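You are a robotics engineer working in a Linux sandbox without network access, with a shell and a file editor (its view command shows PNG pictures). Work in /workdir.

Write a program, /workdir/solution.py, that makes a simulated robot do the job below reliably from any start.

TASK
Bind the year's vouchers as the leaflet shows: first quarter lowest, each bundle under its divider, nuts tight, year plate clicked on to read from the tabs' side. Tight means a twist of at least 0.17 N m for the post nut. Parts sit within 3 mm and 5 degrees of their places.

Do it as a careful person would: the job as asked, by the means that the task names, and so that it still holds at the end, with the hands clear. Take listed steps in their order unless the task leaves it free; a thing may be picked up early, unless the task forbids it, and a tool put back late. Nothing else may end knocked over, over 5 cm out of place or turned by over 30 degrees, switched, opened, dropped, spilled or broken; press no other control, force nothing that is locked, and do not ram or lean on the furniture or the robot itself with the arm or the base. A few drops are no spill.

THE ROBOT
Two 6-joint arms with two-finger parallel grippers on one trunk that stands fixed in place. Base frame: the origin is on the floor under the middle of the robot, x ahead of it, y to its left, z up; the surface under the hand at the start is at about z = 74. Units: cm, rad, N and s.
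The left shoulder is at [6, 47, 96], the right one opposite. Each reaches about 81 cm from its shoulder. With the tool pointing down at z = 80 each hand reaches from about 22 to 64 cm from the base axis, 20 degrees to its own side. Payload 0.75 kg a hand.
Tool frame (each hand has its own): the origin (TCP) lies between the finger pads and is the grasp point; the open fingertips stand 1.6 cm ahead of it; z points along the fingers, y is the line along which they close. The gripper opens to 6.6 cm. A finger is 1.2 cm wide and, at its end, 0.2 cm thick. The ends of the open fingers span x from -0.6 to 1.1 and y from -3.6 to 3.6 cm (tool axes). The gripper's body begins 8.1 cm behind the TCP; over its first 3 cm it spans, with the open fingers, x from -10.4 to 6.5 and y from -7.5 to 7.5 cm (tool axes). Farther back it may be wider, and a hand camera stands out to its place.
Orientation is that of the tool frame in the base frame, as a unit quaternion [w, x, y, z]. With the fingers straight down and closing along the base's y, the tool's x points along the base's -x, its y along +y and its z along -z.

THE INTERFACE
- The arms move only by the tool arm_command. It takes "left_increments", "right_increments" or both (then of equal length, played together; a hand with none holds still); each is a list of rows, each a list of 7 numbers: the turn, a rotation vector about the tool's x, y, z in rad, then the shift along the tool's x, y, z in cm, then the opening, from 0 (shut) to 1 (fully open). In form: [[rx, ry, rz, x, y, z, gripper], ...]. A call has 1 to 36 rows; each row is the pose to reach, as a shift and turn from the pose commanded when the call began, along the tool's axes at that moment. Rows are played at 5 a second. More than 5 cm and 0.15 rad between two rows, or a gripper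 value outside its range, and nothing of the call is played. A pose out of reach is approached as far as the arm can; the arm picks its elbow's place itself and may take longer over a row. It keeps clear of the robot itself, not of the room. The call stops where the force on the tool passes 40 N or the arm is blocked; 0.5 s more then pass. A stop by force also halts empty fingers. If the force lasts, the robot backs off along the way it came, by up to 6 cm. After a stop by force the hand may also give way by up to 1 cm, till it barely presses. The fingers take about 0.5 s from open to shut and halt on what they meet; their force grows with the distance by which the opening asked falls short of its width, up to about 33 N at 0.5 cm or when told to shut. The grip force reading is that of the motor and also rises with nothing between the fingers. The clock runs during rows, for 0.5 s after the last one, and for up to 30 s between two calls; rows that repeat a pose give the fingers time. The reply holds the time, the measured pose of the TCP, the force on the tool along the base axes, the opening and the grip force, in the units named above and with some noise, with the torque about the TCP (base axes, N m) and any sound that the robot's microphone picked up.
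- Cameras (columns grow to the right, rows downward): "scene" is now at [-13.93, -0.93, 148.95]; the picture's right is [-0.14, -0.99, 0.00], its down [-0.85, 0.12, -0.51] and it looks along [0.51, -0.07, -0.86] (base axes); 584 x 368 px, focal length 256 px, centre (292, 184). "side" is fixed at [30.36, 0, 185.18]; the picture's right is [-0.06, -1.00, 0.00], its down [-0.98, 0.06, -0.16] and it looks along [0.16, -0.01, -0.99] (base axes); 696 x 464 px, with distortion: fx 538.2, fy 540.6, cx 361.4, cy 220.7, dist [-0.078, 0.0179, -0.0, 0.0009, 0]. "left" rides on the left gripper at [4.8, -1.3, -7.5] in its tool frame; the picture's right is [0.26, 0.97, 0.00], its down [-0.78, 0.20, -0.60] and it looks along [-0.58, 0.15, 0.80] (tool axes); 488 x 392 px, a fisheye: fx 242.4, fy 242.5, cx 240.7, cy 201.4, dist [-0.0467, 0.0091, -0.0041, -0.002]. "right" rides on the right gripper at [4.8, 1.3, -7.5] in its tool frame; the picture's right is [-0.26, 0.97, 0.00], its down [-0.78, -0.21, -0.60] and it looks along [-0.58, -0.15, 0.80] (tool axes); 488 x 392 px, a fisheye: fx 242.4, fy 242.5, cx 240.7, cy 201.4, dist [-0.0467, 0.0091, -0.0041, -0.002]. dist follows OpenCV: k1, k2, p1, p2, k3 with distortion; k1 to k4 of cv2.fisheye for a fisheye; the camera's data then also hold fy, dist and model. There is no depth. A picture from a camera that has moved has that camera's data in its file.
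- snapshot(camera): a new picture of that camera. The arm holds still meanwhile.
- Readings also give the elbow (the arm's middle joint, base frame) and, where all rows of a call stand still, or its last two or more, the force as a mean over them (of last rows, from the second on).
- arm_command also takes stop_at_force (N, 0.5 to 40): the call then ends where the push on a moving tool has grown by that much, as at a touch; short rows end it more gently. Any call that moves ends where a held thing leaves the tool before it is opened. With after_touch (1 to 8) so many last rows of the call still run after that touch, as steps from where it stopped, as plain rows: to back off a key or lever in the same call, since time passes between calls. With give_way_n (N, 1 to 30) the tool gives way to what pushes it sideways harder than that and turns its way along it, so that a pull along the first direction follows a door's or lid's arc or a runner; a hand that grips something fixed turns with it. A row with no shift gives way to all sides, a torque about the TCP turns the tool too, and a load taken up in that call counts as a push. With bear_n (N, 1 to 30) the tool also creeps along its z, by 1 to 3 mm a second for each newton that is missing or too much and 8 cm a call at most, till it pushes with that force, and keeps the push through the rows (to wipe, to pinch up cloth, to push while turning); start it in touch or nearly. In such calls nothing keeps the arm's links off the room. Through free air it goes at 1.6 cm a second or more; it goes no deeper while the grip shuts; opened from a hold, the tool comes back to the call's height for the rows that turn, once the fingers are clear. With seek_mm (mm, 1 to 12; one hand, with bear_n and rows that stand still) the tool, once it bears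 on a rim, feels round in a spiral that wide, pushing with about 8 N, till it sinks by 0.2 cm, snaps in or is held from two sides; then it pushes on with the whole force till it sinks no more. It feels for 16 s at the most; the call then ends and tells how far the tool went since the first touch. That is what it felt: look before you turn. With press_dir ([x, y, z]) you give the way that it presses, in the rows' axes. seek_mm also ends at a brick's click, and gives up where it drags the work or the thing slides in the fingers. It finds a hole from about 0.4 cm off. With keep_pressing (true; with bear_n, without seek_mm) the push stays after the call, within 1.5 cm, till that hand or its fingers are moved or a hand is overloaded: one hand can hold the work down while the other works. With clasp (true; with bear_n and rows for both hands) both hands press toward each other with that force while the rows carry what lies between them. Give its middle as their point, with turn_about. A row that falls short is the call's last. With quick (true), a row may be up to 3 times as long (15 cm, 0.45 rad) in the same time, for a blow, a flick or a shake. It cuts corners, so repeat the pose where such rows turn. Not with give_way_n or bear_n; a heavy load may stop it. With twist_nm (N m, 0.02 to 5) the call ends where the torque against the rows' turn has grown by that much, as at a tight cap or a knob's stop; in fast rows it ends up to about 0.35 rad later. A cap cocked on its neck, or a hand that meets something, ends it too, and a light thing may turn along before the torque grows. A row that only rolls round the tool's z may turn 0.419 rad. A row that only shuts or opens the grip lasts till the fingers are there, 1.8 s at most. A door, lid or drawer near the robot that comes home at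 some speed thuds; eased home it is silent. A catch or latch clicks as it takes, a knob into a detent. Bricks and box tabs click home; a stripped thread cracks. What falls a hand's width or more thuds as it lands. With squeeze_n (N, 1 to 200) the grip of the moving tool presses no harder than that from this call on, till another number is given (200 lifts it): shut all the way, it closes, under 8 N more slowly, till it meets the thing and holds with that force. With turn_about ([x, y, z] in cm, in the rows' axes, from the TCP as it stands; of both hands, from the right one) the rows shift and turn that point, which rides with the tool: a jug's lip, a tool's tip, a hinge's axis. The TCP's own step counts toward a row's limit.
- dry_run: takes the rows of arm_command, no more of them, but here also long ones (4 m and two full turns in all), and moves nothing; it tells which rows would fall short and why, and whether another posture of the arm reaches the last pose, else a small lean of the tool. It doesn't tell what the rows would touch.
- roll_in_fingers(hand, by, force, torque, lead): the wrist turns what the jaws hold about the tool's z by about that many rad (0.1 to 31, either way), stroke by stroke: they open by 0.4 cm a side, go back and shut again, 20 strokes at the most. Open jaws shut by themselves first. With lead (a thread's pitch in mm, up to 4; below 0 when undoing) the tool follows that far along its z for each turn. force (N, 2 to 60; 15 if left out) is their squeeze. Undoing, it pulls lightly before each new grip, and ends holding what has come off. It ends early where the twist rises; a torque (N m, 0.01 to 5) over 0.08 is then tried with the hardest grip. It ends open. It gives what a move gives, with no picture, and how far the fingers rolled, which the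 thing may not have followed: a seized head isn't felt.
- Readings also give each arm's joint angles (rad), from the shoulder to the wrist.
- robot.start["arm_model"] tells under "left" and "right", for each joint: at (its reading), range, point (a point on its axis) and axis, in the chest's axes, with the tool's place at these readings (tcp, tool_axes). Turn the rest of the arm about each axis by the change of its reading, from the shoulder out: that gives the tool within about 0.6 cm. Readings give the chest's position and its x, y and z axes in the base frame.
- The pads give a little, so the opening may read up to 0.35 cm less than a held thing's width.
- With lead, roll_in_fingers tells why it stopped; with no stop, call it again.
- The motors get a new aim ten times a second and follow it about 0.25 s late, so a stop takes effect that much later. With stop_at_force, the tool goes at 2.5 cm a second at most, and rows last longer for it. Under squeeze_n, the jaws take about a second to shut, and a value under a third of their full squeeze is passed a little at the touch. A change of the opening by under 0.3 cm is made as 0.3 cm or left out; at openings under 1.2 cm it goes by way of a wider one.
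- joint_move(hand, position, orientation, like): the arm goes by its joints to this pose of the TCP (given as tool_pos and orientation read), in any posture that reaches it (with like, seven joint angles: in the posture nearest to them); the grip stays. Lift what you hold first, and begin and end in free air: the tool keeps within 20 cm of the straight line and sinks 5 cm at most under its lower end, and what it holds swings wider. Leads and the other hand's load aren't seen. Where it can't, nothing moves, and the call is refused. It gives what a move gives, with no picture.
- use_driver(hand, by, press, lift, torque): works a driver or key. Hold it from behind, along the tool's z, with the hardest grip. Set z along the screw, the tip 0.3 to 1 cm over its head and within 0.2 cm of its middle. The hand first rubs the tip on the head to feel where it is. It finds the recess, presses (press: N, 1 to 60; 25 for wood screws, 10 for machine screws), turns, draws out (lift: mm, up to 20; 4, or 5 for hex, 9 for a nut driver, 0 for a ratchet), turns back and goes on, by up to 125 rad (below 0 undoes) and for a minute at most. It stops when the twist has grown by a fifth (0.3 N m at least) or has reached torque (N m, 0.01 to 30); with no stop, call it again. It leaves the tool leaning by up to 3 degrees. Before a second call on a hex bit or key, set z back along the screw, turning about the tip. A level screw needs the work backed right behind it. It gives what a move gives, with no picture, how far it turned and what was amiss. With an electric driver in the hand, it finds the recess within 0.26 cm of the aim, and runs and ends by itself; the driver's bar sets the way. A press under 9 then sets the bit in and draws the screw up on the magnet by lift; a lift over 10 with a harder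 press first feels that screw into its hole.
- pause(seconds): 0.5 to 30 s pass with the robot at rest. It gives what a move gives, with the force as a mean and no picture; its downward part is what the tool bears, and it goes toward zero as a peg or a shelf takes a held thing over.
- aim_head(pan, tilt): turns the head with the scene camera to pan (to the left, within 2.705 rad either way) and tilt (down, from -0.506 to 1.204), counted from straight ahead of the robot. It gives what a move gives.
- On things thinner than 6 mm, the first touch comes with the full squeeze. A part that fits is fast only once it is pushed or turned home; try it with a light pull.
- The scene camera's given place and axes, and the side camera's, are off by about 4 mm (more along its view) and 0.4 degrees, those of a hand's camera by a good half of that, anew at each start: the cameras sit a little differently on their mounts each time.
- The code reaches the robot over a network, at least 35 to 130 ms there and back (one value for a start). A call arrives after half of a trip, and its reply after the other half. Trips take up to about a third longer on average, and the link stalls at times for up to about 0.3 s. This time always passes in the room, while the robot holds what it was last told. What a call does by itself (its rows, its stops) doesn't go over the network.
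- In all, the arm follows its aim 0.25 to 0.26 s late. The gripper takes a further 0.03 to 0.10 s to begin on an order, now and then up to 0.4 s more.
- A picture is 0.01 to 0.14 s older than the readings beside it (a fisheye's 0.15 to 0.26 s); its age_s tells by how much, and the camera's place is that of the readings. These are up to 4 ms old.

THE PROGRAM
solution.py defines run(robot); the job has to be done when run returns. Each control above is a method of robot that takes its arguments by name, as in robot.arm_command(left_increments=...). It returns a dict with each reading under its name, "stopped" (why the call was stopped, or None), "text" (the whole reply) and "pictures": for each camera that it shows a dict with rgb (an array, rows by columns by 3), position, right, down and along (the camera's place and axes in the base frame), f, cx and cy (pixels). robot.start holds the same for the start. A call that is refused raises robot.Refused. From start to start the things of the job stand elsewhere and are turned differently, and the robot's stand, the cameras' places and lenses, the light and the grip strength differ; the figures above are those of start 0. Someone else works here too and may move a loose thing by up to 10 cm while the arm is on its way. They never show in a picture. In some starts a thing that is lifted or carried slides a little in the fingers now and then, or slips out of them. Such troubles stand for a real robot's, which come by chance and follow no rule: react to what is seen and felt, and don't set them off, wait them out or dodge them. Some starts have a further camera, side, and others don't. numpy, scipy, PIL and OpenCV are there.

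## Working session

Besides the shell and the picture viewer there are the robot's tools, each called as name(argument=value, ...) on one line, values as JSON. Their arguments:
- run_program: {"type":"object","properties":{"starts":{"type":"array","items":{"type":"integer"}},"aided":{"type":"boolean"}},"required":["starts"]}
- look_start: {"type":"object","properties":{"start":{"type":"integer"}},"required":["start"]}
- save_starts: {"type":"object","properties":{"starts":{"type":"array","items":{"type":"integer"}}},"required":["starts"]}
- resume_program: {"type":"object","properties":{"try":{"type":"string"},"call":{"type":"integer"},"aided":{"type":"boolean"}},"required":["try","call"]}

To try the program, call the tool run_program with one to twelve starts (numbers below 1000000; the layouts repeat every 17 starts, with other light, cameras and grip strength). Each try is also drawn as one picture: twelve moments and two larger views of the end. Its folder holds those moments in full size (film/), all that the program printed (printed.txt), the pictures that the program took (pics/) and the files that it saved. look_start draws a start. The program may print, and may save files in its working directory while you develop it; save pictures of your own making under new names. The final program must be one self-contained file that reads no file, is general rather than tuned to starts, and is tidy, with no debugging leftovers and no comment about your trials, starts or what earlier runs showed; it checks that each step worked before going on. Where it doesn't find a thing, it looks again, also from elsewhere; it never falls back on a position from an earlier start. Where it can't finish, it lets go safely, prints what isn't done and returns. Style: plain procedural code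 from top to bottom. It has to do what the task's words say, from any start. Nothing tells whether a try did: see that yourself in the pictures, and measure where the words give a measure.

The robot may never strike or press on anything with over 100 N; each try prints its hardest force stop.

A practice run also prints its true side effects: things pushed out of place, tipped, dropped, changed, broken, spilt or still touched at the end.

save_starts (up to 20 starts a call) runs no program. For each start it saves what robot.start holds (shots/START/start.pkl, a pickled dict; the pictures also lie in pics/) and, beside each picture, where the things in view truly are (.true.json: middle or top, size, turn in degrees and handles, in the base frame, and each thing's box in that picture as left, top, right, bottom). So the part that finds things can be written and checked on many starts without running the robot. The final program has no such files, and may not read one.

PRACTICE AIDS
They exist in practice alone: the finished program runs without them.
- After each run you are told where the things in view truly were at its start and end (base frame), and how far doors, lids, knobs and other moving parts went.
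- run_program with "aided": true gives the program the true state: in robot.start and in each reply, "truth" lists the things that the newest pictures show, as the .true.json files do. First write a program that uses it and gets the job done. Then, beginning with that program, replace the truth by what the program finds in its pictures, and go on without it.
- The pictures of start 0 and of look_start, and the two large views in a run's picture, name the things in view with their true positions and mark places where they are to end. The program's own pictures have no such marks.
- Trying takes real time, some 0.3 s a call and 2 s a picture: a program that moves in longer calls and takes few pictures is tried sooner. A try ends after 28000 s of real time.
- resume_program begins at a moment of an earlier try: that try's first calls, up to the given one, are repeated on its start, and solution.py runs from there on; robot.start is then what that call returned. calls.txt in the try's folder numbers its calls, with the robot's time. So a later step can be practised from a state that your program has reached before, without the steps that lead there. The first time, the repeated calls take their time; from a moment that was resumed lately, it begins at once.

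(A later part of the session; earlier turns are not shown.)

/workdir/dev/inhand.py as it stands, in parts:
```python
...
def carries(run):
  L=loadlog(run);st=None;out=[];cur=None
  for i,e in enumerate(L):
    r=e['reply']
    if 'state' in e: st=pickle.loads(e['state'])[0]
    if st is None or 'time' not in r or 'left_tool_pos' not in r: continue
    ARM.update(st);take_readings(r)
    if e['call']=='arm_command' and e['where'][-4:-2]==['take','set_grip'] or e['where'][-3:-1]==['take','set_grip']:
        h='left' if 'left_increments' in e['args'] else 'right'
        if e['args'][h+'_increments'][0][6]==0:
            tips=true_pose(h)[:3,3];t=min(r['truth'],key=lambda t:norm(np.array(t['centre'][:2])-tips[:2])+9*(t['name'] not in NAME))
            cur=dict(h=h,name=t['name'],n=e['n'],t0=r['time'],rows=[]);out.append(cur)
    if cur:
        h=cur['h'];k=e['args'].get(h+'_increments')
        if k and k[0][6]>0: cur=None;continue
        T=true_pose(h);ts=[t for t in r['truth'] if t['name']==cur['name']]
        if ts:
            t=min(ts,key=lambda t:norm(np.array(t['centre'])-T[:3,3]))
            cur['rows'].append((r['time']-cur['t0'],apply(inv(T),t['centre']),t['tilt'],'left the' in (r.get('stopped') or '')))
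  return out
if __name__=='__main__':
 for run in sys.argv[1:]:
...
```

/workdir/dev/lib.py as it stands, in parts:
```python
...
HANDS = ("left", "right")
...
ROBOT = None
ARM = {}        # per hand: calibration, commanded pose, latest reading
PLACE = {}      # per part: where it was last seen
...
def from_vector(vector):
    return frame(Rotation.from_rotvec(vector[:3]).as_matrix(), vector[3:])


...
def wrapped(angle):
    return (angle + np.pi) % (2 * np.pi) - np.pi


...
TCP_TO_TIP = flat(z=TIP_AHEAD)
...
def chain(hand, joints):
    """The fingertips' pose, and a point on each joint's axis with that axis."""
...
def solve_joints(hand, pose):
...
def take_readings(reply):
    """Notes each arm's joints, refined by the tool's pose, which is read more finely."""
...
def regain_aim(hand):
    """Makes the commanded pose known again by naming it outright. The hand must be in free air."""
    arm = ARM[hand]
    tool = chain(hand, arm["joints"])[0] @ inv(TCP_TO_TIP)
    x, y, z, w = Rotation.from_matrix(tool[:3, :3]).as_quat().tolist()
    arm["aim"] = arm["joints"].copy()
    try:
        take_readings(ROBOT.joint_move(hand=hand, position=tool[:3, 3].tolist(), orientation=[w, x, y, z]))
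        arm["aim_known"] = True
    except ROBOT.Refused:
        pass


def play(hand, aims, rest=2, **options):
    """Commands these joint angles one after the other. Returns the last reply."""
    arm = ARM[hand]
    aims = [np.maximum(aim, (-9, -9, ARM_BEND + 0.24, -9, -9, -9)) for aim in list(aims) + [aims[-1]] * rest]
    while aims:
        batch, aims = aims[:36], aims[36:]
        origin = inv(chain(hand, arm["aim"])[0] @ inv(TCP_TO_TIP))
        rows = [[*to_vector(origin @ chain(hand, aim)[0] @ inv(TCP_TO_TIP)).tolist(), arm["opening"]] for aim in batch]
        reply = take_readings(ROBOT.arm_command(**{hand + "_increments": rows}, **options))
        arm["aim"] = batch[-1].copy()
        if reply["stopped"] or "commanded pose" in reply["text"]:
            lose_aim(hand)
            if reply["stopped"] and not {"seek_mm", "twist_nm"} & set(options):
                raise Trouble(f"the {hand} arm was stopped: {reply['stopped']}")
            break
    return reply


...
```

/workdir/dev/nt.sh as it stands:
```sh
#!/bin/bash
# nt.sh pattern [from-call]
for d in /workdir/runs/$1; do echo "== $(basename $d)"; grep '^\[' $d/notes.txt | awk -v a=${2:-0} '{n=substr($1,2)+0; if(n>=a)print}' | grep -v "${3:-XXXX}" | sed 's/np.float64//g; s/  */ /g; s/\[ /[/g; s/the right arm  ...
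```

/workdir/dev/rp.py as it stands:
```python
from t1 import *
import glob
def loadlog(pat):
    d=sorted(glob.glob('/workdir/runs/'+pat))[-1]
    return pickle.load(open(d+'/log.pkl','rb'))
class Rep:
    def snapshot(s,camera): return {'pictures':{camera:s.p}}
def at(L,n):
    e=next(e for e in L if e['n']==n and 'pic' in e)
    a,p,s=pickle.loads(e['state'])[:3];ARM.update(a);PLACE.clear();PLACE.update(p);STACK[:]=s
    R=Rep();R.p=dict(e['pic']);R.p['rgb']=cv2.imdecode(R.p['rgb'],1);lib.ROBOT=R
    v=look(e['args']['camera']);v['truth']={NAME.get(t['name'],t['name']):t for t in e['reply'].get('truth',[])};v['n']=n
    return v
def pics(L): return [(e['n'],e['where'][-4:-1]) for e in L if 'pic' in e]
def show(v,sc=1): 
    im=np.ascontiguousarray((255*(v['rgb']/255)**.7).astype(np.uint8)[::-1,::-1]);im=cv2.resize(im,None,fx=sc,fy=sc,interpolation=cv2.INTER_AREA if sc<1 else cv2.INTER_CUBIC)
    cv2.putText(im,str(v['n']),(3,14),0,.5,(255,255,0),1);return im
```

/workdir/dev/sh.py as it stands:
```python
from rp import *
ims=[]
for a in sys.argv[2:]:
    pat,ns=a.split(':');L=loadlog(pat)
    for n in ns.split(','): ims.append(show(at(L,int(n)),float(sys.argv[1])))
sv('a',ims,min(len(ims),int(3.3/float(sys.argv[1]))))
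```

run_program(starts=[9,3,6], aided=true)

```text
start 9: the program ran to its end; ended at 637 s after 274 calls; force stops 0; side effects: none; picture: runs/029_start9/film.png
truly, at the start (base frame, cm): binder back middle [42.2, -10.1, 78.1], turned 169.0 degrees; red voucher bundle middle [45.6, -44.3, 74.5], turned -3.0 degrees; first quarter divider middle [45.5, 14.0, 75.3], turned 168.0 degrees; yellow voucher bundle middle [59.9, -18.0, 74.7], turned 1.0 degrees; second quarter divider middle [64.6, 7.4, 75.3], turned -179.0 degrees; green voucher bundle middle [62.4, -45.6, 74.5], turned -165.0 degrees; third quarter divider middle [43.4, 4.0, 75.3], turned 168.0 degrees; blue voucher bundle middle [42.5, -32.2, 74.6], turned -1.0 degrees; fourth quarter divider middle [47.7, 24.0, 75.3], turned 168.0 degrees; binder cover middle [64.4, 16.8, 75.6], turned -179.0 degrees; clamp bar middle [64.3, 24.0, 75.4], turned -179.0 degrees; post nut middle [77.1, -45.7, 74.6], turned 158.0 degrees; post nut middle [57.0, -26.0, 74.6], turned -161.0 degrees; year plate middle [66.6, -55.8, 74.4], turned -160.0 degrees; long card rest middle [45.4, 13.5, 74.6], turned -102.0 degrees; short card rest middle [64.5, 13.8, 74.6], turned -89.0 degrees
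truly, at the end (base frame, cm): binder back middle [27.9, -1.5, 78.1], turned 90.0 degrees; red voucher bundle middle [31.8, -1.1, 75.0], turned 88.0 degrees; first quarter divider middle [45.5, 14.0, 75.3], turned 168.0 degrees; yellow voucher bundle middle [27.9, -1.4, 76.2], turned 90.0 degrees; second quarter divider middle [64.6, 7.4, 75.3], turned -179.0 degrees; green voucher bundle middle [62.4, -45.6, 74.5], turned -165.0 degrees; third quarter divider middle [44.4, 4.2, 75.3], turned 168.0 degrees; blue voucher bundle middle [34.3, -1.8, 76.2], turned 95.0 degrees; fourth quarter divider middle [28.2, -1.6, 80.2], turned 90.0 degrees; binder cover middle [64.8, 16.7, 75.6], turned 179.0 degrees; clamp bar middle [64.3, 24.0, 75.4], turned -179.0 degrees; post nut middle [75.5, -45.7, 74.6], turned 158.0 degrees; post nut middle [51.2, -33.5, 74.6], turned -143.0 degrees; year plate middle [62.0, -56.5, 74.4], turned -126.0 degrees; voucher pads box middle [90.0, -75.0, 77.0], turned -98.0 degrees; long card rest middle [45.4, 13.5, 74.6], turned -102.0 degrees

start 3: the program ran to its end; ended at 582 s after 251 calls; force stops 0; side effects: none; picture: runs/029_start3/film.png
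truly, at the start (base frame, cm): binder back middle [42.2, -11.9, 78.1], turned -94.0 degrees; red voucher bundle middle [36.2, -27.4, 74.5], turned 6.0 degrees; first quarter divider middle [45.7, 14.6, 75.3], turned 179.0 degrees; yellow voucher bundle middle [61.0, -31.3, 74.7], turned 177.0 degrees; second quarter divider middle [66.6, 11.1, 75.3], turned -170.0 degrees; green voucher bundle middle [54.7, -65.8, 74.5], turned -115.0 degrees; third quarter divider middle [45.5, 4.4, 75.3], turned 179.0 degrees; blue voucher bundle middle [42.6, -48.0, 74.6], turned 147.0 degrees; fourth quarter divider middle [46.0, 24.8, 75.3], turned 179.0 degrees; binder cover middle [64.9, 20.4, 75.6], turned -170.0 degrees; clamp bar middle [63.7, 27.5, 75.4], turned -170.0 degrees; post nut middle [59.4, -15.7, 74.6], turned 36.0 degrees; post nut middle [66.9, -14.1, 74.6], turned -14.0 degrees; year plate middle [66.0, -21.9, 74.4], turned -179.0 degrees; long card rest middle [45.7, 14.0, 74.6], turned -91.0 degrees; short card rest middle [65.4, 17.4, 74.6], turned -80.0 degrees
truly, at the end (base frame, cm):

start 6: the program ran to its end; ended at 773 s after 347 calls; force stops 0; side effects: none; picture: runs/029_start6/film.png
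truly, at the start (base frame, cm): binder back middle [48.6, 8.8, 78.1], turned 14.0 degrees; red voucher bundle middle [54.3, -12.0, 74.5], turned 52.0 degrees; first quarter divider middle [39.1, 35.2, 75.3], turned -171.0 degrees; yellow voucher bundle middle [34.7, -14.8, 74.7], turned 111.0 degrees; second quarter divider middle [64.8, 28.6, 75.3], turned 169.0 degrees; green voucher bundle middle [66.0, 9.1, 74.5], turned 128.0 degrees; third quarter divider middle [40.7, 25.1, 75.3], turned -171.0 degrees; blue voucher bundle middle [36.8, -29.0, 74.6], turned -18.0 degrees; fourth quarter divider middle [37.6, 45.3, 75.3], turned -171.0 degrees; binder cover middle [66.7, 37.9, 75.6], turned 169.0 degrees; clamp bar middle [68.1, 44.9, 75.4], turned 169.0 degrees; post nut middle [53.2, -0.5, 74.6], turned -28.0 degrees; post nut middle [62.6, -30.7, 74.6], turned 92.0 degrees; year plate middle [72.4, -24.2, 74.4], turned 106.0 degrees; long card rest middle [39.2, 34.7, 74.6], turned -81.0 degrees; short card rest middle [66.1, 34.9, 74.6], turned -101.0 degrees
truly, at the end (base frame, cm): binder back middle [28.0, 3.2, 78.1], turned 90.0 degrees; red voucher bundle middle [31.5, 2.4, 75.0], turned 89.0 degrees; first quarter divider middle [39.1, 35.2, 75.3], turned -171.0 degrees; yellow voucher bundle middle [28.1, 3.3, 76.3], turned 90.0 degrees; second quarter divider middle [64.8, 28.6, 75.3], turned 169.0 degrees; green voucher bundle middle [66.0, 9.1, 74.5], turned 128.0 degrees; third quarter divider middle [40.7, 25.1, 75.3], turned -171.0 degrees; blue voucher bundle middle [30.2, 3.1, 77.8], turned 88.0 degrees; fourth quarter divider middle [30.7, 3.0, 77.1], turned 83.0 degrees; binder cover middle [29.6, 2.8, 78.9], turned 90.0 degrees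; clamp bar middle [68.1, 44.9, 75.4], turned 169.0 degrees; post nut middle [51.6, -2.0, 74.6], turned -28.0 degrees; post nut middle [60.9, -31.3, 74.6], turned 93.0 degrees; year plate middle [62.6, -25.8, 74.4], turned 25.0 degrees; long card rest middle [39.2, 34.7, 74.6], turned -81.0 degrees; leaflet middle [84.8, 6.6, 87.3], turned -90.0 degrees
```

```bash
cd /workdir; dev/nt.sh '029_*' 36 'pegs\|hover\| in \|down\|seated\|CHECKPOINT\|take \|locate'
```

```text
== 029_start3
[78] shot red bundle [([33.6, -1.9, 74.9], 86.0, 173)] [([29.5, -1.9, 78.1], 90.0, 0)]
[82] shot red bundle [([33.6, -1.9, 74.9], 86.0, 173)] [([29.5, -1.9, 78.1], 90.0, 0)]
[112] TROUBLE the yellow bundle is not seen on the stack
[134] shot blue divider [([30.0, -1.9, 79.6], 94.0, 56)] [([29.7, -1.8, 78.1], 90.0, 0)]
[138] shot blue divider [([30.0, -1.9, 79.6], 94.0, 56)] [([29.7, -1.8, 78.1], 90.0, 0)]
[162] shot blue bundle [([38.0, -0.9, 75.8], 95.0, 22)] [([29.7, -1.8, 78.1], 90.0, 0)]
[166] shot blue bundle [([38.0, -0.9, 75.8], 95.0, 22)] [([29.7, -1.8, 78.1], 90.0, 0)]
[186] shot cover [([32.8, -3.2, 77.7], 94.0, 21)] [([29.7, -1.8, 78.1], 90.0, 0)]
[190] shot cover [([32.8, -3.2, 77.7], 94.0, 21)] [([29.7, -1.8, 78.1], 90.0, 0)]
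[210] shot first nut [([59.5, -15.5, 75.3], 124.0, 90), ([66.9, -14.1, 74.6], -14.0, 0)] [([29.7, -1.8, 78.1], 90.0, 0)]
[251] END t=336 cpu=25
== 029_start6
[99] shot red bundle [([31.4, 2.3, 75.0], 89.0, 172)] [([27.9, 3.2, 78.1], 90.0, 0)]
[103] shot red bundle [([31.4, 2.3, 75.0], 89.0, 172)] [([27.9, 3.2, 78.1], 90.0, 0)]
[137] TROUBLE the yellow bundle is not seen on the stack
[162] shot blue divider [([30.3, 2.9, 77.3], 84.0, 6)] [([28.0, 3.2, 78.1], 90.0, 0)]
[166] shot blue divider [([30.3, 2.9, 77.3], 84.0, 6)] [([28.0, 3.2, 78.1], 90.0, 0)]
[189] shot blue bundle [([30.2, 3.1, 77.8], 88.0, 0)] [([28.0, 3.2, 78.1], 90.0, 0)]
[193] shot blue bundle [([30.2, 3.1, 77.8], 88.0, 0)] [([28.0, 3.2, 78.1], 90.0, 0)]
[218] shot cover [([29.6, 2.8, 78.9], 90.0, 0)] [([28.0, 3.2, 78.1], 90.0, 0)]
[222] shot cover [([29.6, 2.8, 78.9], 90.0, 0)] [([28.0, 3.2, 78.1], 90.0, 0)]
[312] shot second nut [([51.6, -2.0, 74.6], -28.0, 0), ([60.9, -31.3, 74.6], 93.0, 0)] [([28.0, 3.2, 78.1], 90.0, 0)]
[329] drag right plate [-2.52 1.63] [70.01 -23.42 74.9 106.34 0. ]
[347] END t=430 cpu=28
== 029_start9
[87] shot red bundle [([31.8, -1.1, 74.9], 88.0, 173)] [([27.9, -1.5, 78.1], 90.0, 0)]
[91] shot red bundle [([31.8, -1.1, 74.9], 88.0, 173)] [([27.9, -1.5, 78.1], 90.0, 0)]
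[133] TROUBLE the yellow bundle is not seen on the stack
[159] shot blue divider [([28.2, -1.6, 80.2], 90.0, 30)] [([27.9, -1.5, 78.1], 90.0, 0)]
[163] shot blue divider [([28.2, -1.6, 80.2], 90.0, 30)] [([27.9, -1.5, 78.1], 90.0, 0)]
[188] shot blue bundle [([34.3, -1.8, 76.2], 95.0, 0)] [([27.9, -1.5, 78.1], 90.0, 0)]
[192] shot blue bundle [([34.3, -1.8, 76.2], 95.0, 0)] [([27.9, -1.5, 78.1], 90.0, 0)]
[214] TROUBLE the fingers missed the cover
[239] shot first nut [([77.1, -45.7, 74.6], 158.0, 0), ([51.2, -33.5, 74.6], -143.0, 0)] [([27.9, -1.5, 78.1], 90.0, 0)]
[274] shot plate [([62.0, -56.5, 74.4], -126.0, 0)] [([27.9, -1.5, 78.1], 90.0, 0)]
[274] END t=358 cpu=23
```

```bash
cd /workdir/dev; python3 sh.py 0.8 029_start3:78,134,162,186,210 029_start6:99,162,218 029_start9:87,159,188,239; python3 lg.py 029_start9 200 214 | cut -c1-180
```

```text
200 l arm_comm take/settle 10 [-0.27 -0.06 -0.17  1.  ]  t481/279 [63.87 16.62 77.36] F [-4.9  3.5  2. ] Tz 0.05 gap 6.6 0.0 
201 l arm_comm take/settle 10 [-0.27 -0.   -0.22  1.  ]  t484/280 [64.15 16.68 77.34] F [ 4.1 -2.2  0. ] Tz 0.02 gap 6.6 0.0 
202 l arm_comm take/settle 10 [-0.02 -0.04 -0.22  1.  ]  t487/281 [63.8  16.8  76.92] F [ 5.9 -4.  -1.2] Tz 0.0 gap 6.6 0.1 
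203 l arm_comm take/settle 10 [-0.33 -0.12 -0.34  1.  ]  t489/282 [64.32 16.42 78.56] F [-6.7  4.3  0.9] Tz -0.04 gap 6.6 0.1 
204 l arm_comm take/settle 10 [0.41 0.12 0.38 1.  ]  t492/283 [63.9  16.76 77.37] F [ 3.7 -2.  -1.6] Tz 0.04 gap 6.6 0.0 
205 l arm_comm take/settle 10 [-0.15 -0.09 -0.13  1.  ]  t494/284 [64.03 16.69 78.16] F [-7.2  4.4  1.1] Tz 0.03 gap 6.6 0.1 
206 l arm_comm take/settle 10 [ 0.14 -0.05  0.25  1.  ]  t497/286 [64.19 16.3  78.18] F [ 0.7 -1.3  2. ] Tz -0.01 gap 6.6 0.1 
207 l arm_comm take/settle 10 [0.24 0.18 0.22 1.  ]  t499/287 [63.91 16.76 77.62] F [-1.8  0.9  2. ] Tz 0.04 gap 6.6 0.1 
208 l arm_comm take/settle 10 [-0.07 -0.09 -0.    1.  ]  t502/288 [64.22 16.58 77.79] F [-3.   1.9  1.1] Tz -0.01 gap 6.6 0.0 
209 l arm_comm take/settle 10 [0.15 0.02 0.   1.  ]  t505/289 [63.86 16.71 77.09] F [ 4.  -2.1 -0.1] Tz 0.01 gap 6.6 0.1 
210 l arm_comm take/settle 10 [-0.24 -0.06 -0.27  1.  ]  t507/290 [64.08 16.48 77.92] F [ 2.  -0.7  0.7] Tz 0.0 gap 6.6 0.0 
211 l arm_comm take/settle 10 [0.11 0.08 0.11 1.  ]  t510/291 [64.02 16.54 77.8 ] F [-4.1  3.   0.6] Tz 0.02 gap 6.6 0.0 
212 l arm_comm lower/glide/follow 5 [0.43 0.06 0.84 1.  ]  t511/292 [64.2  16.45 77.55] F [-4.9  3.6  5.2] Tz 0.0 gap 6.6 0.0 
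213 l arm_comm take/set_grip 6 [ 0. -0.  0.  0.] {'squeeze_n': 25} t515/295 [64.34 16.55 77.55] F [ 1.4 -1.4  6.2] Tz 0.04 gap 0.59 29.8 
214 l arm_comm take/set_grip 3 [ 0. -0.  0.  1.]  t517/297 [64.32 16.43 77.57] F [ 1.3 -0.3  0.5] Tz 0.0 gap 6.6 0.1 
```

View /workdir/pics/a.png

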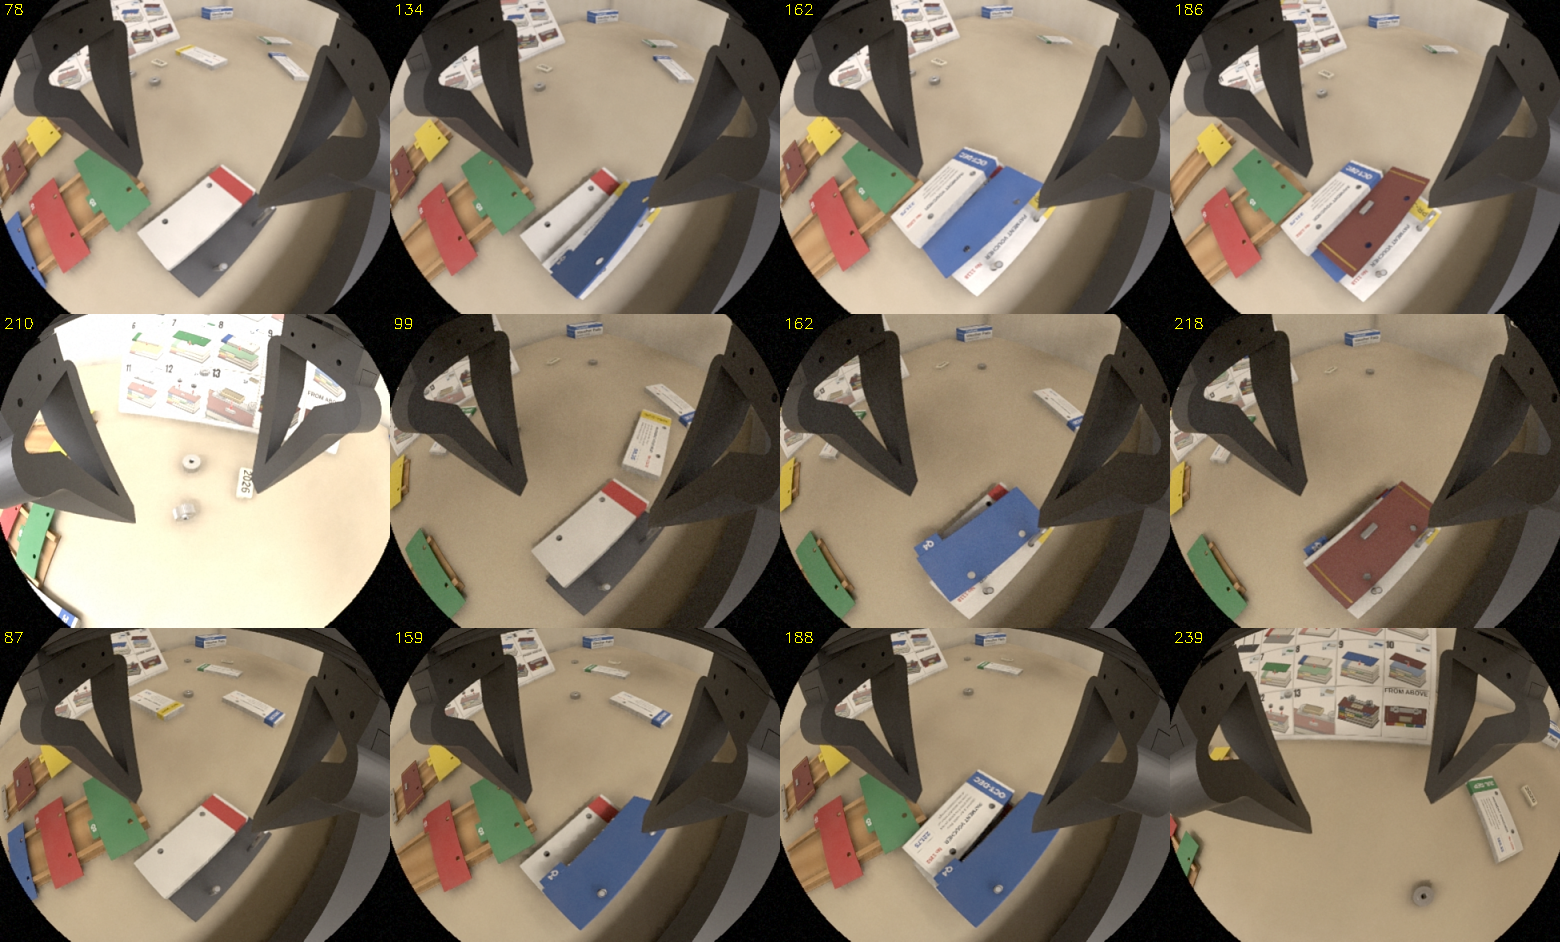

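```bash
cd /workdir/dev; cat > ld.py <<'E'
# replay the commanded aims from the logs -> leads
from rp import *
np.set_printoptions(precision=0,suppress=True,linewidth=200)
def calls(run):
    L=loadlog(run);out=[];aim={}
    for h in HANDS: ARM[h]={'errors':np.zeros(12)}
    for e in L:
        r=e['reply'];k=e['args']
        if 'left_tool_pos' not in r or e['call']=='snapshot':
            continue
        before={h:ARM[h].get('joints') for h in HANDS}
        take_readings(r)
        if e['call']=='joint_move': aim[k['hand']]=before[k['hand']];continue
        if e['call']!='arm_command': continue
        h='left' if 'left_increments' in k else 'right'
        if aim.get(h) is None: continue
        o=chain(h,aim[h])[0]@inv(TCP_TO_TIP)
        rows=[solve_joints(h,o@from_vector(np.array(x[:6]))@TCP_TO_TIP) for x in k[h+'_increments']]
        if r['stopped'] or 'commanded pose' in r['text'] or 'bear_n' in k: aim[h]=None;continue
        out.append(dict(n=e['n'],h=h,rows=np.array(rows),aim0=aim[h],q0=before[h],q=ARM[h]['joints'].copy(),where=e['where'],F=ARM[h]['force'],t=r['time']));aim[h]=rows[-1]
    return out
if __name__=='__main__':
  for run in sys.argv[1:]:
    C=calls(run);print(run)
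    for h in HANDS:
      cnt=0
      for a,b in zip(C,C[1:]):
        if a['h']==h and 'settle' in a['where']:
            cnt+=1
            if 'settle' not in b['where']:
                print(h[0],a['n'],a['where'][a['where'].index('settle')-1][:6],cnt,'q',a['q']*100,'lead',wrapped(a['rows'][-1]-a['q'])*1000);cnt=0
E
python3 ld.py 027_start13 | head -60
```

```text
027_start13
r 44 take 4 q [  85.   68.  160.   -1.   89. -151.] lead [ -4. -10.   2.   3.  -4. -10.]
r 54 put_do 1 q [113.  79. 137.  -1. 101. 271.] lead [ -2. -11.  -4.  -1.  -4.   1.]
r 68 take 3 q [-10.  67. 157.  -0.  91. -58.] lead [ -2. -10.   2.  -2.  -4.  -5.]
r 80 aim_at 5 q [112.  64. 135.   0. 116. 269.] lead [ -2. -10.  -1.  -0.  -4.  -3.]
r 92 aim_at 4 q [112.  63. 137.  -0. 113. 269.] lead [-3. -5. -2.  0. -3. -6.]
r 157 drag 3 q [ 52. 107.  88.  -1.  61.   3.] lead [ -3. -11.  -0.   2. -10.  -8.]
r 172 take 4 q [  60.  112.   69.   30.  128. -139.] lead [ -2. -18.   7.  -0. -11.  -2.]
r 185 aim_at 4 q [118.  88.  93. -13. 162. 277.] lead [ -3. -11.   3.  -1.  -6.  -6.]
r 238 take 1 q [ 13. 106.  79.  -1. 130.  -9.] lead [  2. -12.   5.   1.  -5.   4.]
r 249 aim_at 4 q [114.  68. 129.  -2. 120. -42.] lead [ -6. -10.   1.   2.  -4.  -9.]
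r 301 take 4 q [ 46.  40. 210.  -1.  66. 100.] lead [-4. -4. -0.  2. -2. -5.]
r 313 aim_at 4 q [114.  67. 131.  -3. 118. -41.] lead [ -5. -11.   3.  -1.  -5.  -4.]
r 426 take 3 q [ 21.  67. 157.  -1.  92.   6.] lead [-5. -9.  1.  1. -2. -8.]
r 438 aim_at 5 q [113.  52. 156.  -0. 106.  16.] lead [ -2. -10.   6.  -0.  -6.   3.]
r 448 grip_n 3 q [ 113.   55.  155.   -1.  106. -268.] lead [-4. -9.  6. -1. -7. -9.]
r 616 take 3 q [ 39.  86. 120.  -1. 111. -29.] lead [ -2. -11.   2.  -0.  -6.   1.]
r 627 aim_at 4 q [118.  75. 115.   0. 127.  10.] lead [ -2. -12.   3.   1.  -8.  -0.]
r 638 grip_n 4 q [ 119.   76.  116.   -1.  124. -268.] lead [-4. -5. -1.  0. -2. -3.]
r 744 drag 2 q [ -9. 108.  86.  -1.  61.   3.] lead [-3. -8. -1.  3. -5. -8.]
r 759 take 3 q [ -8. 105.  85. -23. 103.  83.] lead [ -3. -10.   3.  -4.  -8.  -3.]
r 770 aim_at 3 q [105.  55. 159.  17.  77. -61.] lead [ -2. -10.   2.   1.  -6.   0.]
```

```bash
cd /workdir; ls; wc -l src/*; cat src/10_head.py src/20_arm.py
```

```text
build.py
dev
lay.py
pics
runs
shots
solution.py
src
start0
  149 src/10_head.py
  227 src/20_arm.py
  476 src/30_see.py
   86 src/35_small.py
  169 src/40_survey.py
  208 src/50_plan.py
  147 src/60_handle.py
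  112 src/70_mount.py
  179 src/75_finish.py
   76 src/80_run.py
 1829 total
"""Binds the year's vouchers: stacks the parts on the binder's posts, tightens the nuts, clicks the plate on.

Poses are 4x4 matrices, in cm. A part's frame lies in the middle of its top face, with x along it and y
toward its holes. A hand's frame lies between its fingertips, with the tool's axes.
"""
import cv2
import numpy as np
from numpy.linalg import inv, norm
from scipy.ndimage import gaussian_filter1d
from scipy.spatial.transform import Rotation

HANDS = ("left", "right")
SIDE = {"left": 1, "right": -1}

# The arms: link lengths, the bend built into the upper arm, and the fingertips in the tool frame.
UPPER_ARM, FOREARM, WRIST_TO_TCP, ARM_BEND = 30.59, 30.0, 19.97, 0.1957
SHOULDER = {hand: np.array([6.0, 47.0 * SIDE[hand], 96.0]) for hand in HANDS}
REACH, SHOULDER_LIMIT = 59.95, 1.205
BACK_OFF = np.array([0.01, -0.024, -0.022, 0.0, 0.046, 0.02])
GIVE = 0.03     # how far an arm bends unread, for each newton that it presses
FULL_OPENING = 6.6
TIP_AHEAD, TIP_NEAR, TIP_FAR = 1.6, 0.88, -0.09

# The work: heights of the table and the card rests, and each part's length, width and thickness.
TABLE, REST = 74.0, 75.2
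CLEAR = 86.0
STAND_EDGE, STAND_TOP, LEAFLET_WIDTH = 18.5, 79.5, 45.0
COLOURS = ("red", "yellow", "green", "blue")
SIZE = {"back": (14.6, 6.0, 0.4), "cover": (14.6, 5.8, 0.4), "bar": (11.0, 1.6, 0.5),
        "first nut": (2.5, 2.5, 1.3), "second nut": (2.5, 2.5, 1.3), "plate": (4.4, 2.0, 0.9),
        "red bundle": (14.0, 5.7, 1.1), "yellow bundle": (14.0, 5.7, 1.4),
        "green bundle": (14.0, 5.7, 1.0), "blue bundle": (14.0, 5.7, 1.3),
        **{colour + " divider": (14.0, 5.7, 0.2) for colour in COLOURS}}
LAYERS = [colour + kind for colour in COLOURS for kind in (" bundle", " divider")] + ["cover", "bar"]
NUTS = ("first nut", "second nut")
TAB_X = {"red": -5.1, "yellow": -1.7, "green": 1.7, "blue": 5.1}
POSTS = ((-3.5, 1.8), (3.5, 1.8))
POST_HEIGHT, POST_RADIUS, TIP_RADIUS, HOLE_RADIUS = 7.8, 0.29, 0.2, 0.375
DBG = []
STUD, STUD_Y, STUD_HEIGHT = (0.95, 0.31), -1.3, 0.5
TIGHT = 0.17

# The strokes of the year's digits on the plate, and where each digit stands.
DIGITS = {"2": [(-0.29, 0.3), (-0.2, 0.43), (0, 0.49), (0.2, 0.43), (0.27, 0.27), (0.2, 0.08), (-0.2, -0.27), (-0.29, -0.48), (0.3, -0.48)],
          "0": [(0.29 * np.cos(a), 0.5 * np.sin(a) * (1 + 0.2 * np.cos(a) ** 2)) for a in np.linspace(0, 2 * np.pi, 17)],
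          "6": [(0.25, 0.37), (0.05, 0.49), (-0.17, 0.42), (-0.28, 0.15), (-0.28, -0.2), (-0.18, -0.44), (0.02, -0.5), (0.22, -0.42),
                (0.3, -0.2), (0.22, 0.02), (0.03, 0.08), (-0.24, -0.04)]}
YEAR = (("2", -1.42), ("0", -0.5), ("2", 0.39), ("6", 1.3))

# Colours as log brightness, log red/green and log blue/green, less those of the table.
PALETTE = {"table": (0, 0, 0), "shade": (-0.5, 0.02, -0.03), "wood": (-0.25, 0.25, -0.22),
           "white": (0.25, -0.07, 0.14), "black": (-0.85, -0.07, 0.18),
           "maroon": (-0.84, 0.45, 0.08), "red": (-0.44, 0.83, 0.12), "yellow": (-0.1, 0.04, -0.87),
           "green": (-0.44, -0.6, -0.21), "blue": (-0.35, -0.39, 0.67)}
SHADES = list(PALETTE) + ["dark", "finger", "metal", "grey"]

# How far a fit may stray from its guess: for a part known to lie level at its height, and for any other.
LEVEL = (0.002, 0.002, 2, 10, 10, 0.03)
LOOSE = (0.2, 0.2, 2, 10, 10, 2)

# Where each hand looks from at first: distance and bearing from the shoulder, height, twist and lean.
LOOKOUTS = ((30, 0.0, 93, 0.0, 0.0), (50, -0.15, 92, 0.3, 0.15), (55, 0.3, 90, -0.2, 0.25), (34, 0.45, 92, 0.4, 0.0),
            (53, 0.68, 92, 0.2, 0.1), (53, 1.1, 91, -0.7, 0.0), (37, 1.0, 93, -0.2, -0.1))

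ROBOT = None
ARM = {}        # per hand: calibration, commanded pose, latest reading
PLACE = {}      # per part: where it was last seen
RESTS = []      # where cards lay on their rests
LEAFLET = []    # the middle of the leaflet's foot
STACK = []      # the parts that are on the binder
HEARD = []      # the sounds so far
MARKS = []      # resting parts that serve to calibrate the arms, each with its sightings


class Trouble(Exception):
    """A step that did not work."""


# ---------------------------------------------------------------- geometry

def frame(rotation=np.eye(3), position=(0, 0, 0)):
    pose = np.eye(4)
    pose[:3, :3], pose[:3, 3] = rotation, position
    return pose


def turn(axis, angle):
    c, s = np.cos(angle), np.sin(angle)
    i, j = (axis + 1) % 3, (axis + 2) % 3
    rotation = np.eye(3)
    rotation[i, i], rotation[i, j], rotation[j, i], rotation[j, j] = c, -s, s, c
    return rotation


def flat(x=0.0, y=0.0, z=0.0, yaw=0.0):
    return frame(turn(2, yaw), (x, y, z))


def from_vector(vector):
    return frame(Rotation.from_rotvec(vector[:3]).as_matrix(), vector[3:])


def to_vector(pose):
    return np.r_[Rotation.from_matrix(pose[:3, :3]).as_rotvec(), pose[:3, 3]]


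def apply(pose, points):
    return np.asarray(points, float) @ pose[:3, :3].T + pose[:3, 3]


def yaw_of(pose):
    return np.arctan2(pose[1, 0] - pose[0, 1], pose[0, 0] + pose[1, 1])


def tilt_of(pose):
    return np.arccos(np.clip(pose[2, 2], -1, 1))


def levelled(pose, z=None):
    return flat(pose[0, 3], pose[1, 3], pose[2, 3] if z is None else z, yaw_of(pose))


def raised(pose, height):
    return flat(z=height) @ pose


def at_height(pose, z):
    return raised(pose, z - pose[2, 3])


def apart(a, b):
    """The distance and the angle between two poses."""
    step = to_vector(inv(a) @ b)
    return norm(step[3:]), norm(step[:3])


def wrapped(angle):
    return (angle + np.pi) % (2 * np.pi) - np.pi


def pointing_down(yaw=0.0, lean=0.0, roll=0.0):
    """A hand that points down with its camera behind it, and leans forward about its closing line."""
    return frame(turn(2, yaw) @ turn(0, roll) @ turn(1, -lean) @ np.diag([-1.0, 1.0, -1.0]))


TCP_TO_TIP = flat(z=TIP_AHEAD)
CAMERA_MOUNT = {"left": from_vector([-0.5437, -0.4186, 1.2633, 4.77, -1.265, -7.5 - TIP_AHEAD]),
                "right": from_vector([-0.4483, -0.5822, 1.7584, 4.77, 1.265, -7.5 - TIP_AHEAD])}


# ---------------------------------------------------------------- kinematics

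def chain(hand, joints):
    """The fingertips' pose, and a point on each joint's axis with that axis."""
    waist = turn(2, joints[0])
    fore = waist @ turn(1, joints[1] + joints[2])
    rolled = fore @ turn(2, joints[3])
    tool = rolled @ turn(1, joints[4]) @ turn(2, joints[5])
    elbow = SHOULDER[hand] + UPPER_ARM * (waist @ turn(1, joints[1] + ARM_BEND))[:, 2]
    wrist = elbow + FOREARM * fore[:, 2]
    pivots = np.array([SHOULDER[hand], SHOULDER[hand], elbow, wrist, wrist, wrist])
    axes = np.array([waist[:, 2], waist[:, 1], waist[:, 1], fore[:, 2], rolled[:, 1], tool[:, 2]])
    return frame(tool, wrist + (WRIST_TO_TCP + TIP_AHEAD) * tool[:, 2]), pivots, axes


def wrist_of(hand, pose):
    return pose[:3, 3] - (WRIST_TO_TCP + TIP_AHEAD) * pose[:3, 2] - SHOULDER[hand]


def solve_joints(hand, pose):
    wrist = wrist_of(hand, pose)
    waist = np.arctan2(wrist[1], wrist[0])
    bend = np.arccos(np.clip((wrist @ wrist - UPPER_ARM ** 2 - FOREARM ** 2) / (2 * UPPER_ARM * FOREARM), -1, 1))
    upper = np.arctan2(norm(wrist[:2]), wrist[2]) - np.arctan2(FOREARM * np.sin(bend), UPPER_ARM + FOREARM * np.cos(bend))
    rest = (turn(2, waist) @ turn(1, upper + bend)).T @ pose[:3, :3]
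    return np.array([waist, upper - ARM_BEND, bend + ARM_BEND, np.arctan2(rest[1, 2], rest[0, 2]),
                     np.arccos(np.clip(rest[2, 2], -1, 1)), np.arctan2(rest[2, 1], -rest[2, 0])])


def base_error(hand):
    shoulder = frame(position=SHOULDER[hand])
    return shoulder @ from_vector(ARM[hand]["errors"][6:]) @ inv(shoulder)


def true_pose(hand, joints=None):
    """Where the fingertips truly are when the joints read so."""
    joints = ARM[hand]["joints"] if joints is None else joints
    return base_error(hand) @ chain(hand, joints + ARM[hand]["errors"][:6])[0]


def joints_for(hand, pose):
    """What the joints read when the fingertips truly are at this pose."""
    joints = solve_joints(hand, inv(base_error(hand)) @ pose) - ARM[hand]["errors"][:6]
    joints[5] = wrapped(joints[5])
    return joints


def overreach(hand, pose):
    """How far the wrist would be beyond what the arm's length and the shoulder's range allow."""
    wrist = wrist_of(hand, inv(base_error(hand)) @ pose)
    radius = np.sqrt(max(REACH ** 2 - wrist[2] ** 2, 0))
    if -20 < wrist[2] < 5:
        upper = SHOULDER_LIMIT + ARM_BEND + ARM[hand]["errors"][1]
        radius = min(radius, UPPER_ARM * np.sin(upper) + np.sqrt(FOREARM ** 2 - (UPPER_ARM * np.cos(upper) - wrist[2]) ** 2))
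    return norm(wrist[:2]) - radius


def reachable(hand, pose, spare=0.0):
    if overreach(hand, pose) > -spare:
        return False
    joints = joints_for(hand, pose)
    return joints[2] < 2.75 and abs(joints[3]) < 1.5 and 0.33 < joints[4] < 2.0 and abs(joints[5]) < 2.95 - 0.15 * spare


def within_reach(hand, pose):
    """The pose, drawn in toward the shoulder as far as it has to be."""
    outward = wrist_of(hand, pose)[:2]
    return flat(*(-max(overreach(hand, pose), 0) * outward / norm(outward))) @ pose


# ---------------------------------------------------------------- motion

def take_readings(reply):
    """Notes each arm's joints, refined by the tool's pose, which is read more finely."""
    for hand in HANDS:
        w, x, y, z = reply[hand + "_orientation"]
        joints = np.delete(reply[hand + "_joint angles"], 2) * np.where([1, 0, 0, 1, 0, 1], -SIDE[hand], 1)
        tips, pivots, axes = chain(hand, joints)
        tool = tips @ inv(TCP_TO_TIP)
        miss = np.r_[(Rotation.from_quat([x, y, z, w]) * Rotation.from_matrix(tool[:3, :3].T)).as_rotvec(),
                     (reply[hand + "_tool_pos"] - tool[:3, 3]) / 6, np.zeros(6)]
        slopes = np.vstack([axes.T, np.cross(axes, tool[:3, 3] - pivots).T / 6, np.eye(6)])
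        ARM[hand].update(joints=joints + np.linalg.lstsq(slopes, miss, rcond=None)[0], gap=reply[hand + "_finger_gap"],
                         force=np.array(reply[hand + "_force"]))
    HEARD.extend([str(reply["heard"])] if reply.get("heard") else [])
    return reply


def lose_aim(hand):
    """Notes that the robot has changed the commanded pose by itself."""
    ARM[hand].update(aim=ARM[hand]["joints"].copy(), aim_known=False)


def regain_aim(hand):
    """Makes the commanded pose known again by naming it outright. The hand must be in free air."""
    arm = ARM[hand]
    tool = chain(hand, arm["joints"])[0] @ inv(TCP_TO_TIP)
    x, y, z, w = Rotation.from_matrix(tool[:3, :3]).as_quat().tolist()
    arm["aim"] = arm["joints"].copy()
    try:
        take_readings(ROBOT.joint_move(hand=hand, position=tool[:3, 3].tolist(), orientation=[w, x, y, z]))
        arm["aim_known"] = True
    except ROBOT.Refused:
        pass


def play(hand, aims, rest=2, **options):
    """Commands these joint angles one after the other. Returns the last reply."""
    arm = ARM[hand]
    aims = [np.maximum(aim, (-9, -9, ARM_BEND + 0.24, -9, -9, -9)) for aim in list(aims) + [aims[-1]] * rest]
    while aims:
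        batch, aims = aims[:36], aims[36:]
        origin = inv(chain(hand, arm["aim"])[0] @ inv(TCP_TO_TIP))
        rows = [[*to_vector(origin @ chain(hand, aim)[0] @ inv(TCP_TO_TIP)).tolist(), arm["opening"]] for aim in batch]
        reply = take_readings(ROBOT.arm_command(**{hand + "_increments": rows}, **options))
        arm["aim"] = batch[-1].copy()
        if reply["stopped"] or "commanded pose" in reply["text"]:
            lose_aim(hand)
            if reply["stopped"] and not {"seek_mm", "twist_nm"} & set(options):
                raise Trouble(f"the {hand} arm was stopped: {reply['stopped']}")
            break
    return reply


def follow(hand, path, **options):
    """Moves along these true poses, keeping the lead that the command needs over the soft joints."""
    arm = ARM[hand]
    lead = np.clip(arm["aim"] - arm["joints"], -0.05, 0.05)
    return play(hand, [joints_for(hand, within_reach(hand, pose)) + lead for pose in path], **options)


def line(start, goal, step):
    """Poses along the straight way, no farther apart than the step."""
    distance, angle = apart(start, goal)
    count = int(max(distance / step, angle / (0.04 * step))) + 1
    change = to_vector(inv(start) @ goal)
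    return [start @ from_vector(change * (i + 1) / count) for i in range(count)]


def glide(hand, goal, stride=1.5):
    """Goes straight to the goal, correcting its course after each stride."""
    for pose in line(true_pose(hand), goal, stride):
        follow(hand, line(true_pose(hand), pose, 0.3 * stride))


def lower(hand, goal):
    """Glides down to the goal, and on till friction has let the hand come as low or something bears it."""
    glide(hand, goal)
    for _ in range(3):
        if true_pose(hand)[2, 3] > goal[2, 3] + 0.12 and ARM[hand]["force"][2] < 5:
            follow(hand, line(true_pose(hand), goal, 0.2))


def settle(hand, goal, tolerance=0.1):
    """Comes down on a near goal again and again, so that friction acts alike each time, till it is met."""
    arm = ARM[hand]
    follow(hand, line(true_pose(hand), raised(goal, 1.5), 1.5) + [raised(goal, z) for z in (0.9, 0.4, 0.15, 0)])
    for attempt in range(14):
        pose = true_pose(hand)
        swing, shift = to_vector(goal @ inv(pose))[:3], goal[:3, 3] - pose[:3, 3]
        if norm(shift[:2]) + 2 * abs(swing[2]) < tolerance * (1 + attempt / 14) and abs(shift[2]) < 0.1 + tolerance / 2 and norm(swing) < 0.02:
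            return
        swing[:2] *= norm(swing[:2]) > 0.012
        gain, aim = 1.0 if attempt < 2 else 0.6, chain(hand, arm["aim"])[0]
        aim = solve_joints(hand, frame(Rotation.from_rotvec(gain * swing).as_matrix() @ aim[:3, :3], aim[:3, 3] + gain * shift))
        play(hand, [aim + share * BACK_OFF for share in (0.6, 1, 1, 0.7, 0.4, 0.2, 0.1, 0)])
    if apart(true_pose(hand), goal)[0] > 0.2 + 2 * tolerance:
        raise Trouble(f"the {hand} hand does not come to its place")


def rise(hand, z=CLEAR):
    """Goes straight up till the fingertips are this high."""
    for _ in range(3):
        pose = true_pose(hand)
        if pose[2, 3] < z - 0.7:
            follow(hand, line(pose, at_height(pose, z), 1.0))


def travel(hand, goal):
    """Goes over everything to a goal in free air, swinging round the shoulder and keeping a load level."""
    rise(hand)
    if not ARM[hand]["aim_known"]:
        regain_aim(hand)
    start, goal = true_pose(hand), within_reach(hand, goal)
    change = joints_for(hand, goal) - ARM[hand]["joints"]
    spin = change[0] - change[5]
    spin += wrapped(yaw_of(goal @ inv(start)) - spin)
    lean = Rotation.from_matrix(start[:3, :3].T @ turn(2, -spin) @ goal[:3, :3]).as_rotvec()
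    ends = [wrist_of(hand, pose) for pose in (start, goal)]
    ends = np.array([[norm(wrist[:2]), np.arctan2(wrist[1], wrist[0]), pose[2, 3]] for wrist, pose in zip(ends, (start, goal))])
    length = norm((ends[1] - ends[0]) * [1, 75, 1]) + 22 * norm(lean)
    count = int(max(length / 2.8, (abs(spin) + norm(lean)) / 0.075)) + 3
    path = []
    for share in (1 - np.cos(np.pi * np.arange(1, count + 1) / count)) / 2:
        radius, bearing, z = ends[0] + share * (ends[1] - ends[0])
        rotation = turn(2, share * spin) @ start[:3, :3] @ Rotation.from_rotvec(share * lean).as_matrix()
        place = SHOULDER[hand] + radius * turn(2, bearing)[:, 0] + (WRIST_TO_TCP + TIP_AHEAD) * rotation[:, 2]
        path.append(frame(rotation, (place[0], place[1], z)))
    follow(hand, path)


def set_grip(hand, gap, squeeze=None):
    """Opens or shuts the fingers. Returns the gap that they come to."""
    ARM[hand]["opening"] = float(np.clip(gap / FULL_OPENING, 0, 1))
    play(hand, [ARM[hand]["aim"]], rest=5 if gap == 0 else 2, **({"squeeze_n": squeeze} if squeeze else {}))
    return ARM[hand]["gap"]


def park(hand):
    home = flat(30, 47 * SIDE[hand], 94) @ pointing_down()
    if apart(true_pose(hand), home)[0] > 4:
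        travel(hand, home)


def wake(robot):
    global ROBOT
    ROBOT = robot
    for record in (PLACE, RESTS, LEAFLET, STACK, HEARD, MARKS):
        record.clear()
    for hand in HANDS:
        ARM[hand] = {"errors": np.zeros(12), "mount": CAMERA_MOUNT[hand], "opening": 1.0, "table colours": [],
                     "lens": robot.start["pictures"][hand]}
    take_readings(robot.start)
    for hand in HANDS:
        lose_aim(hand)
```

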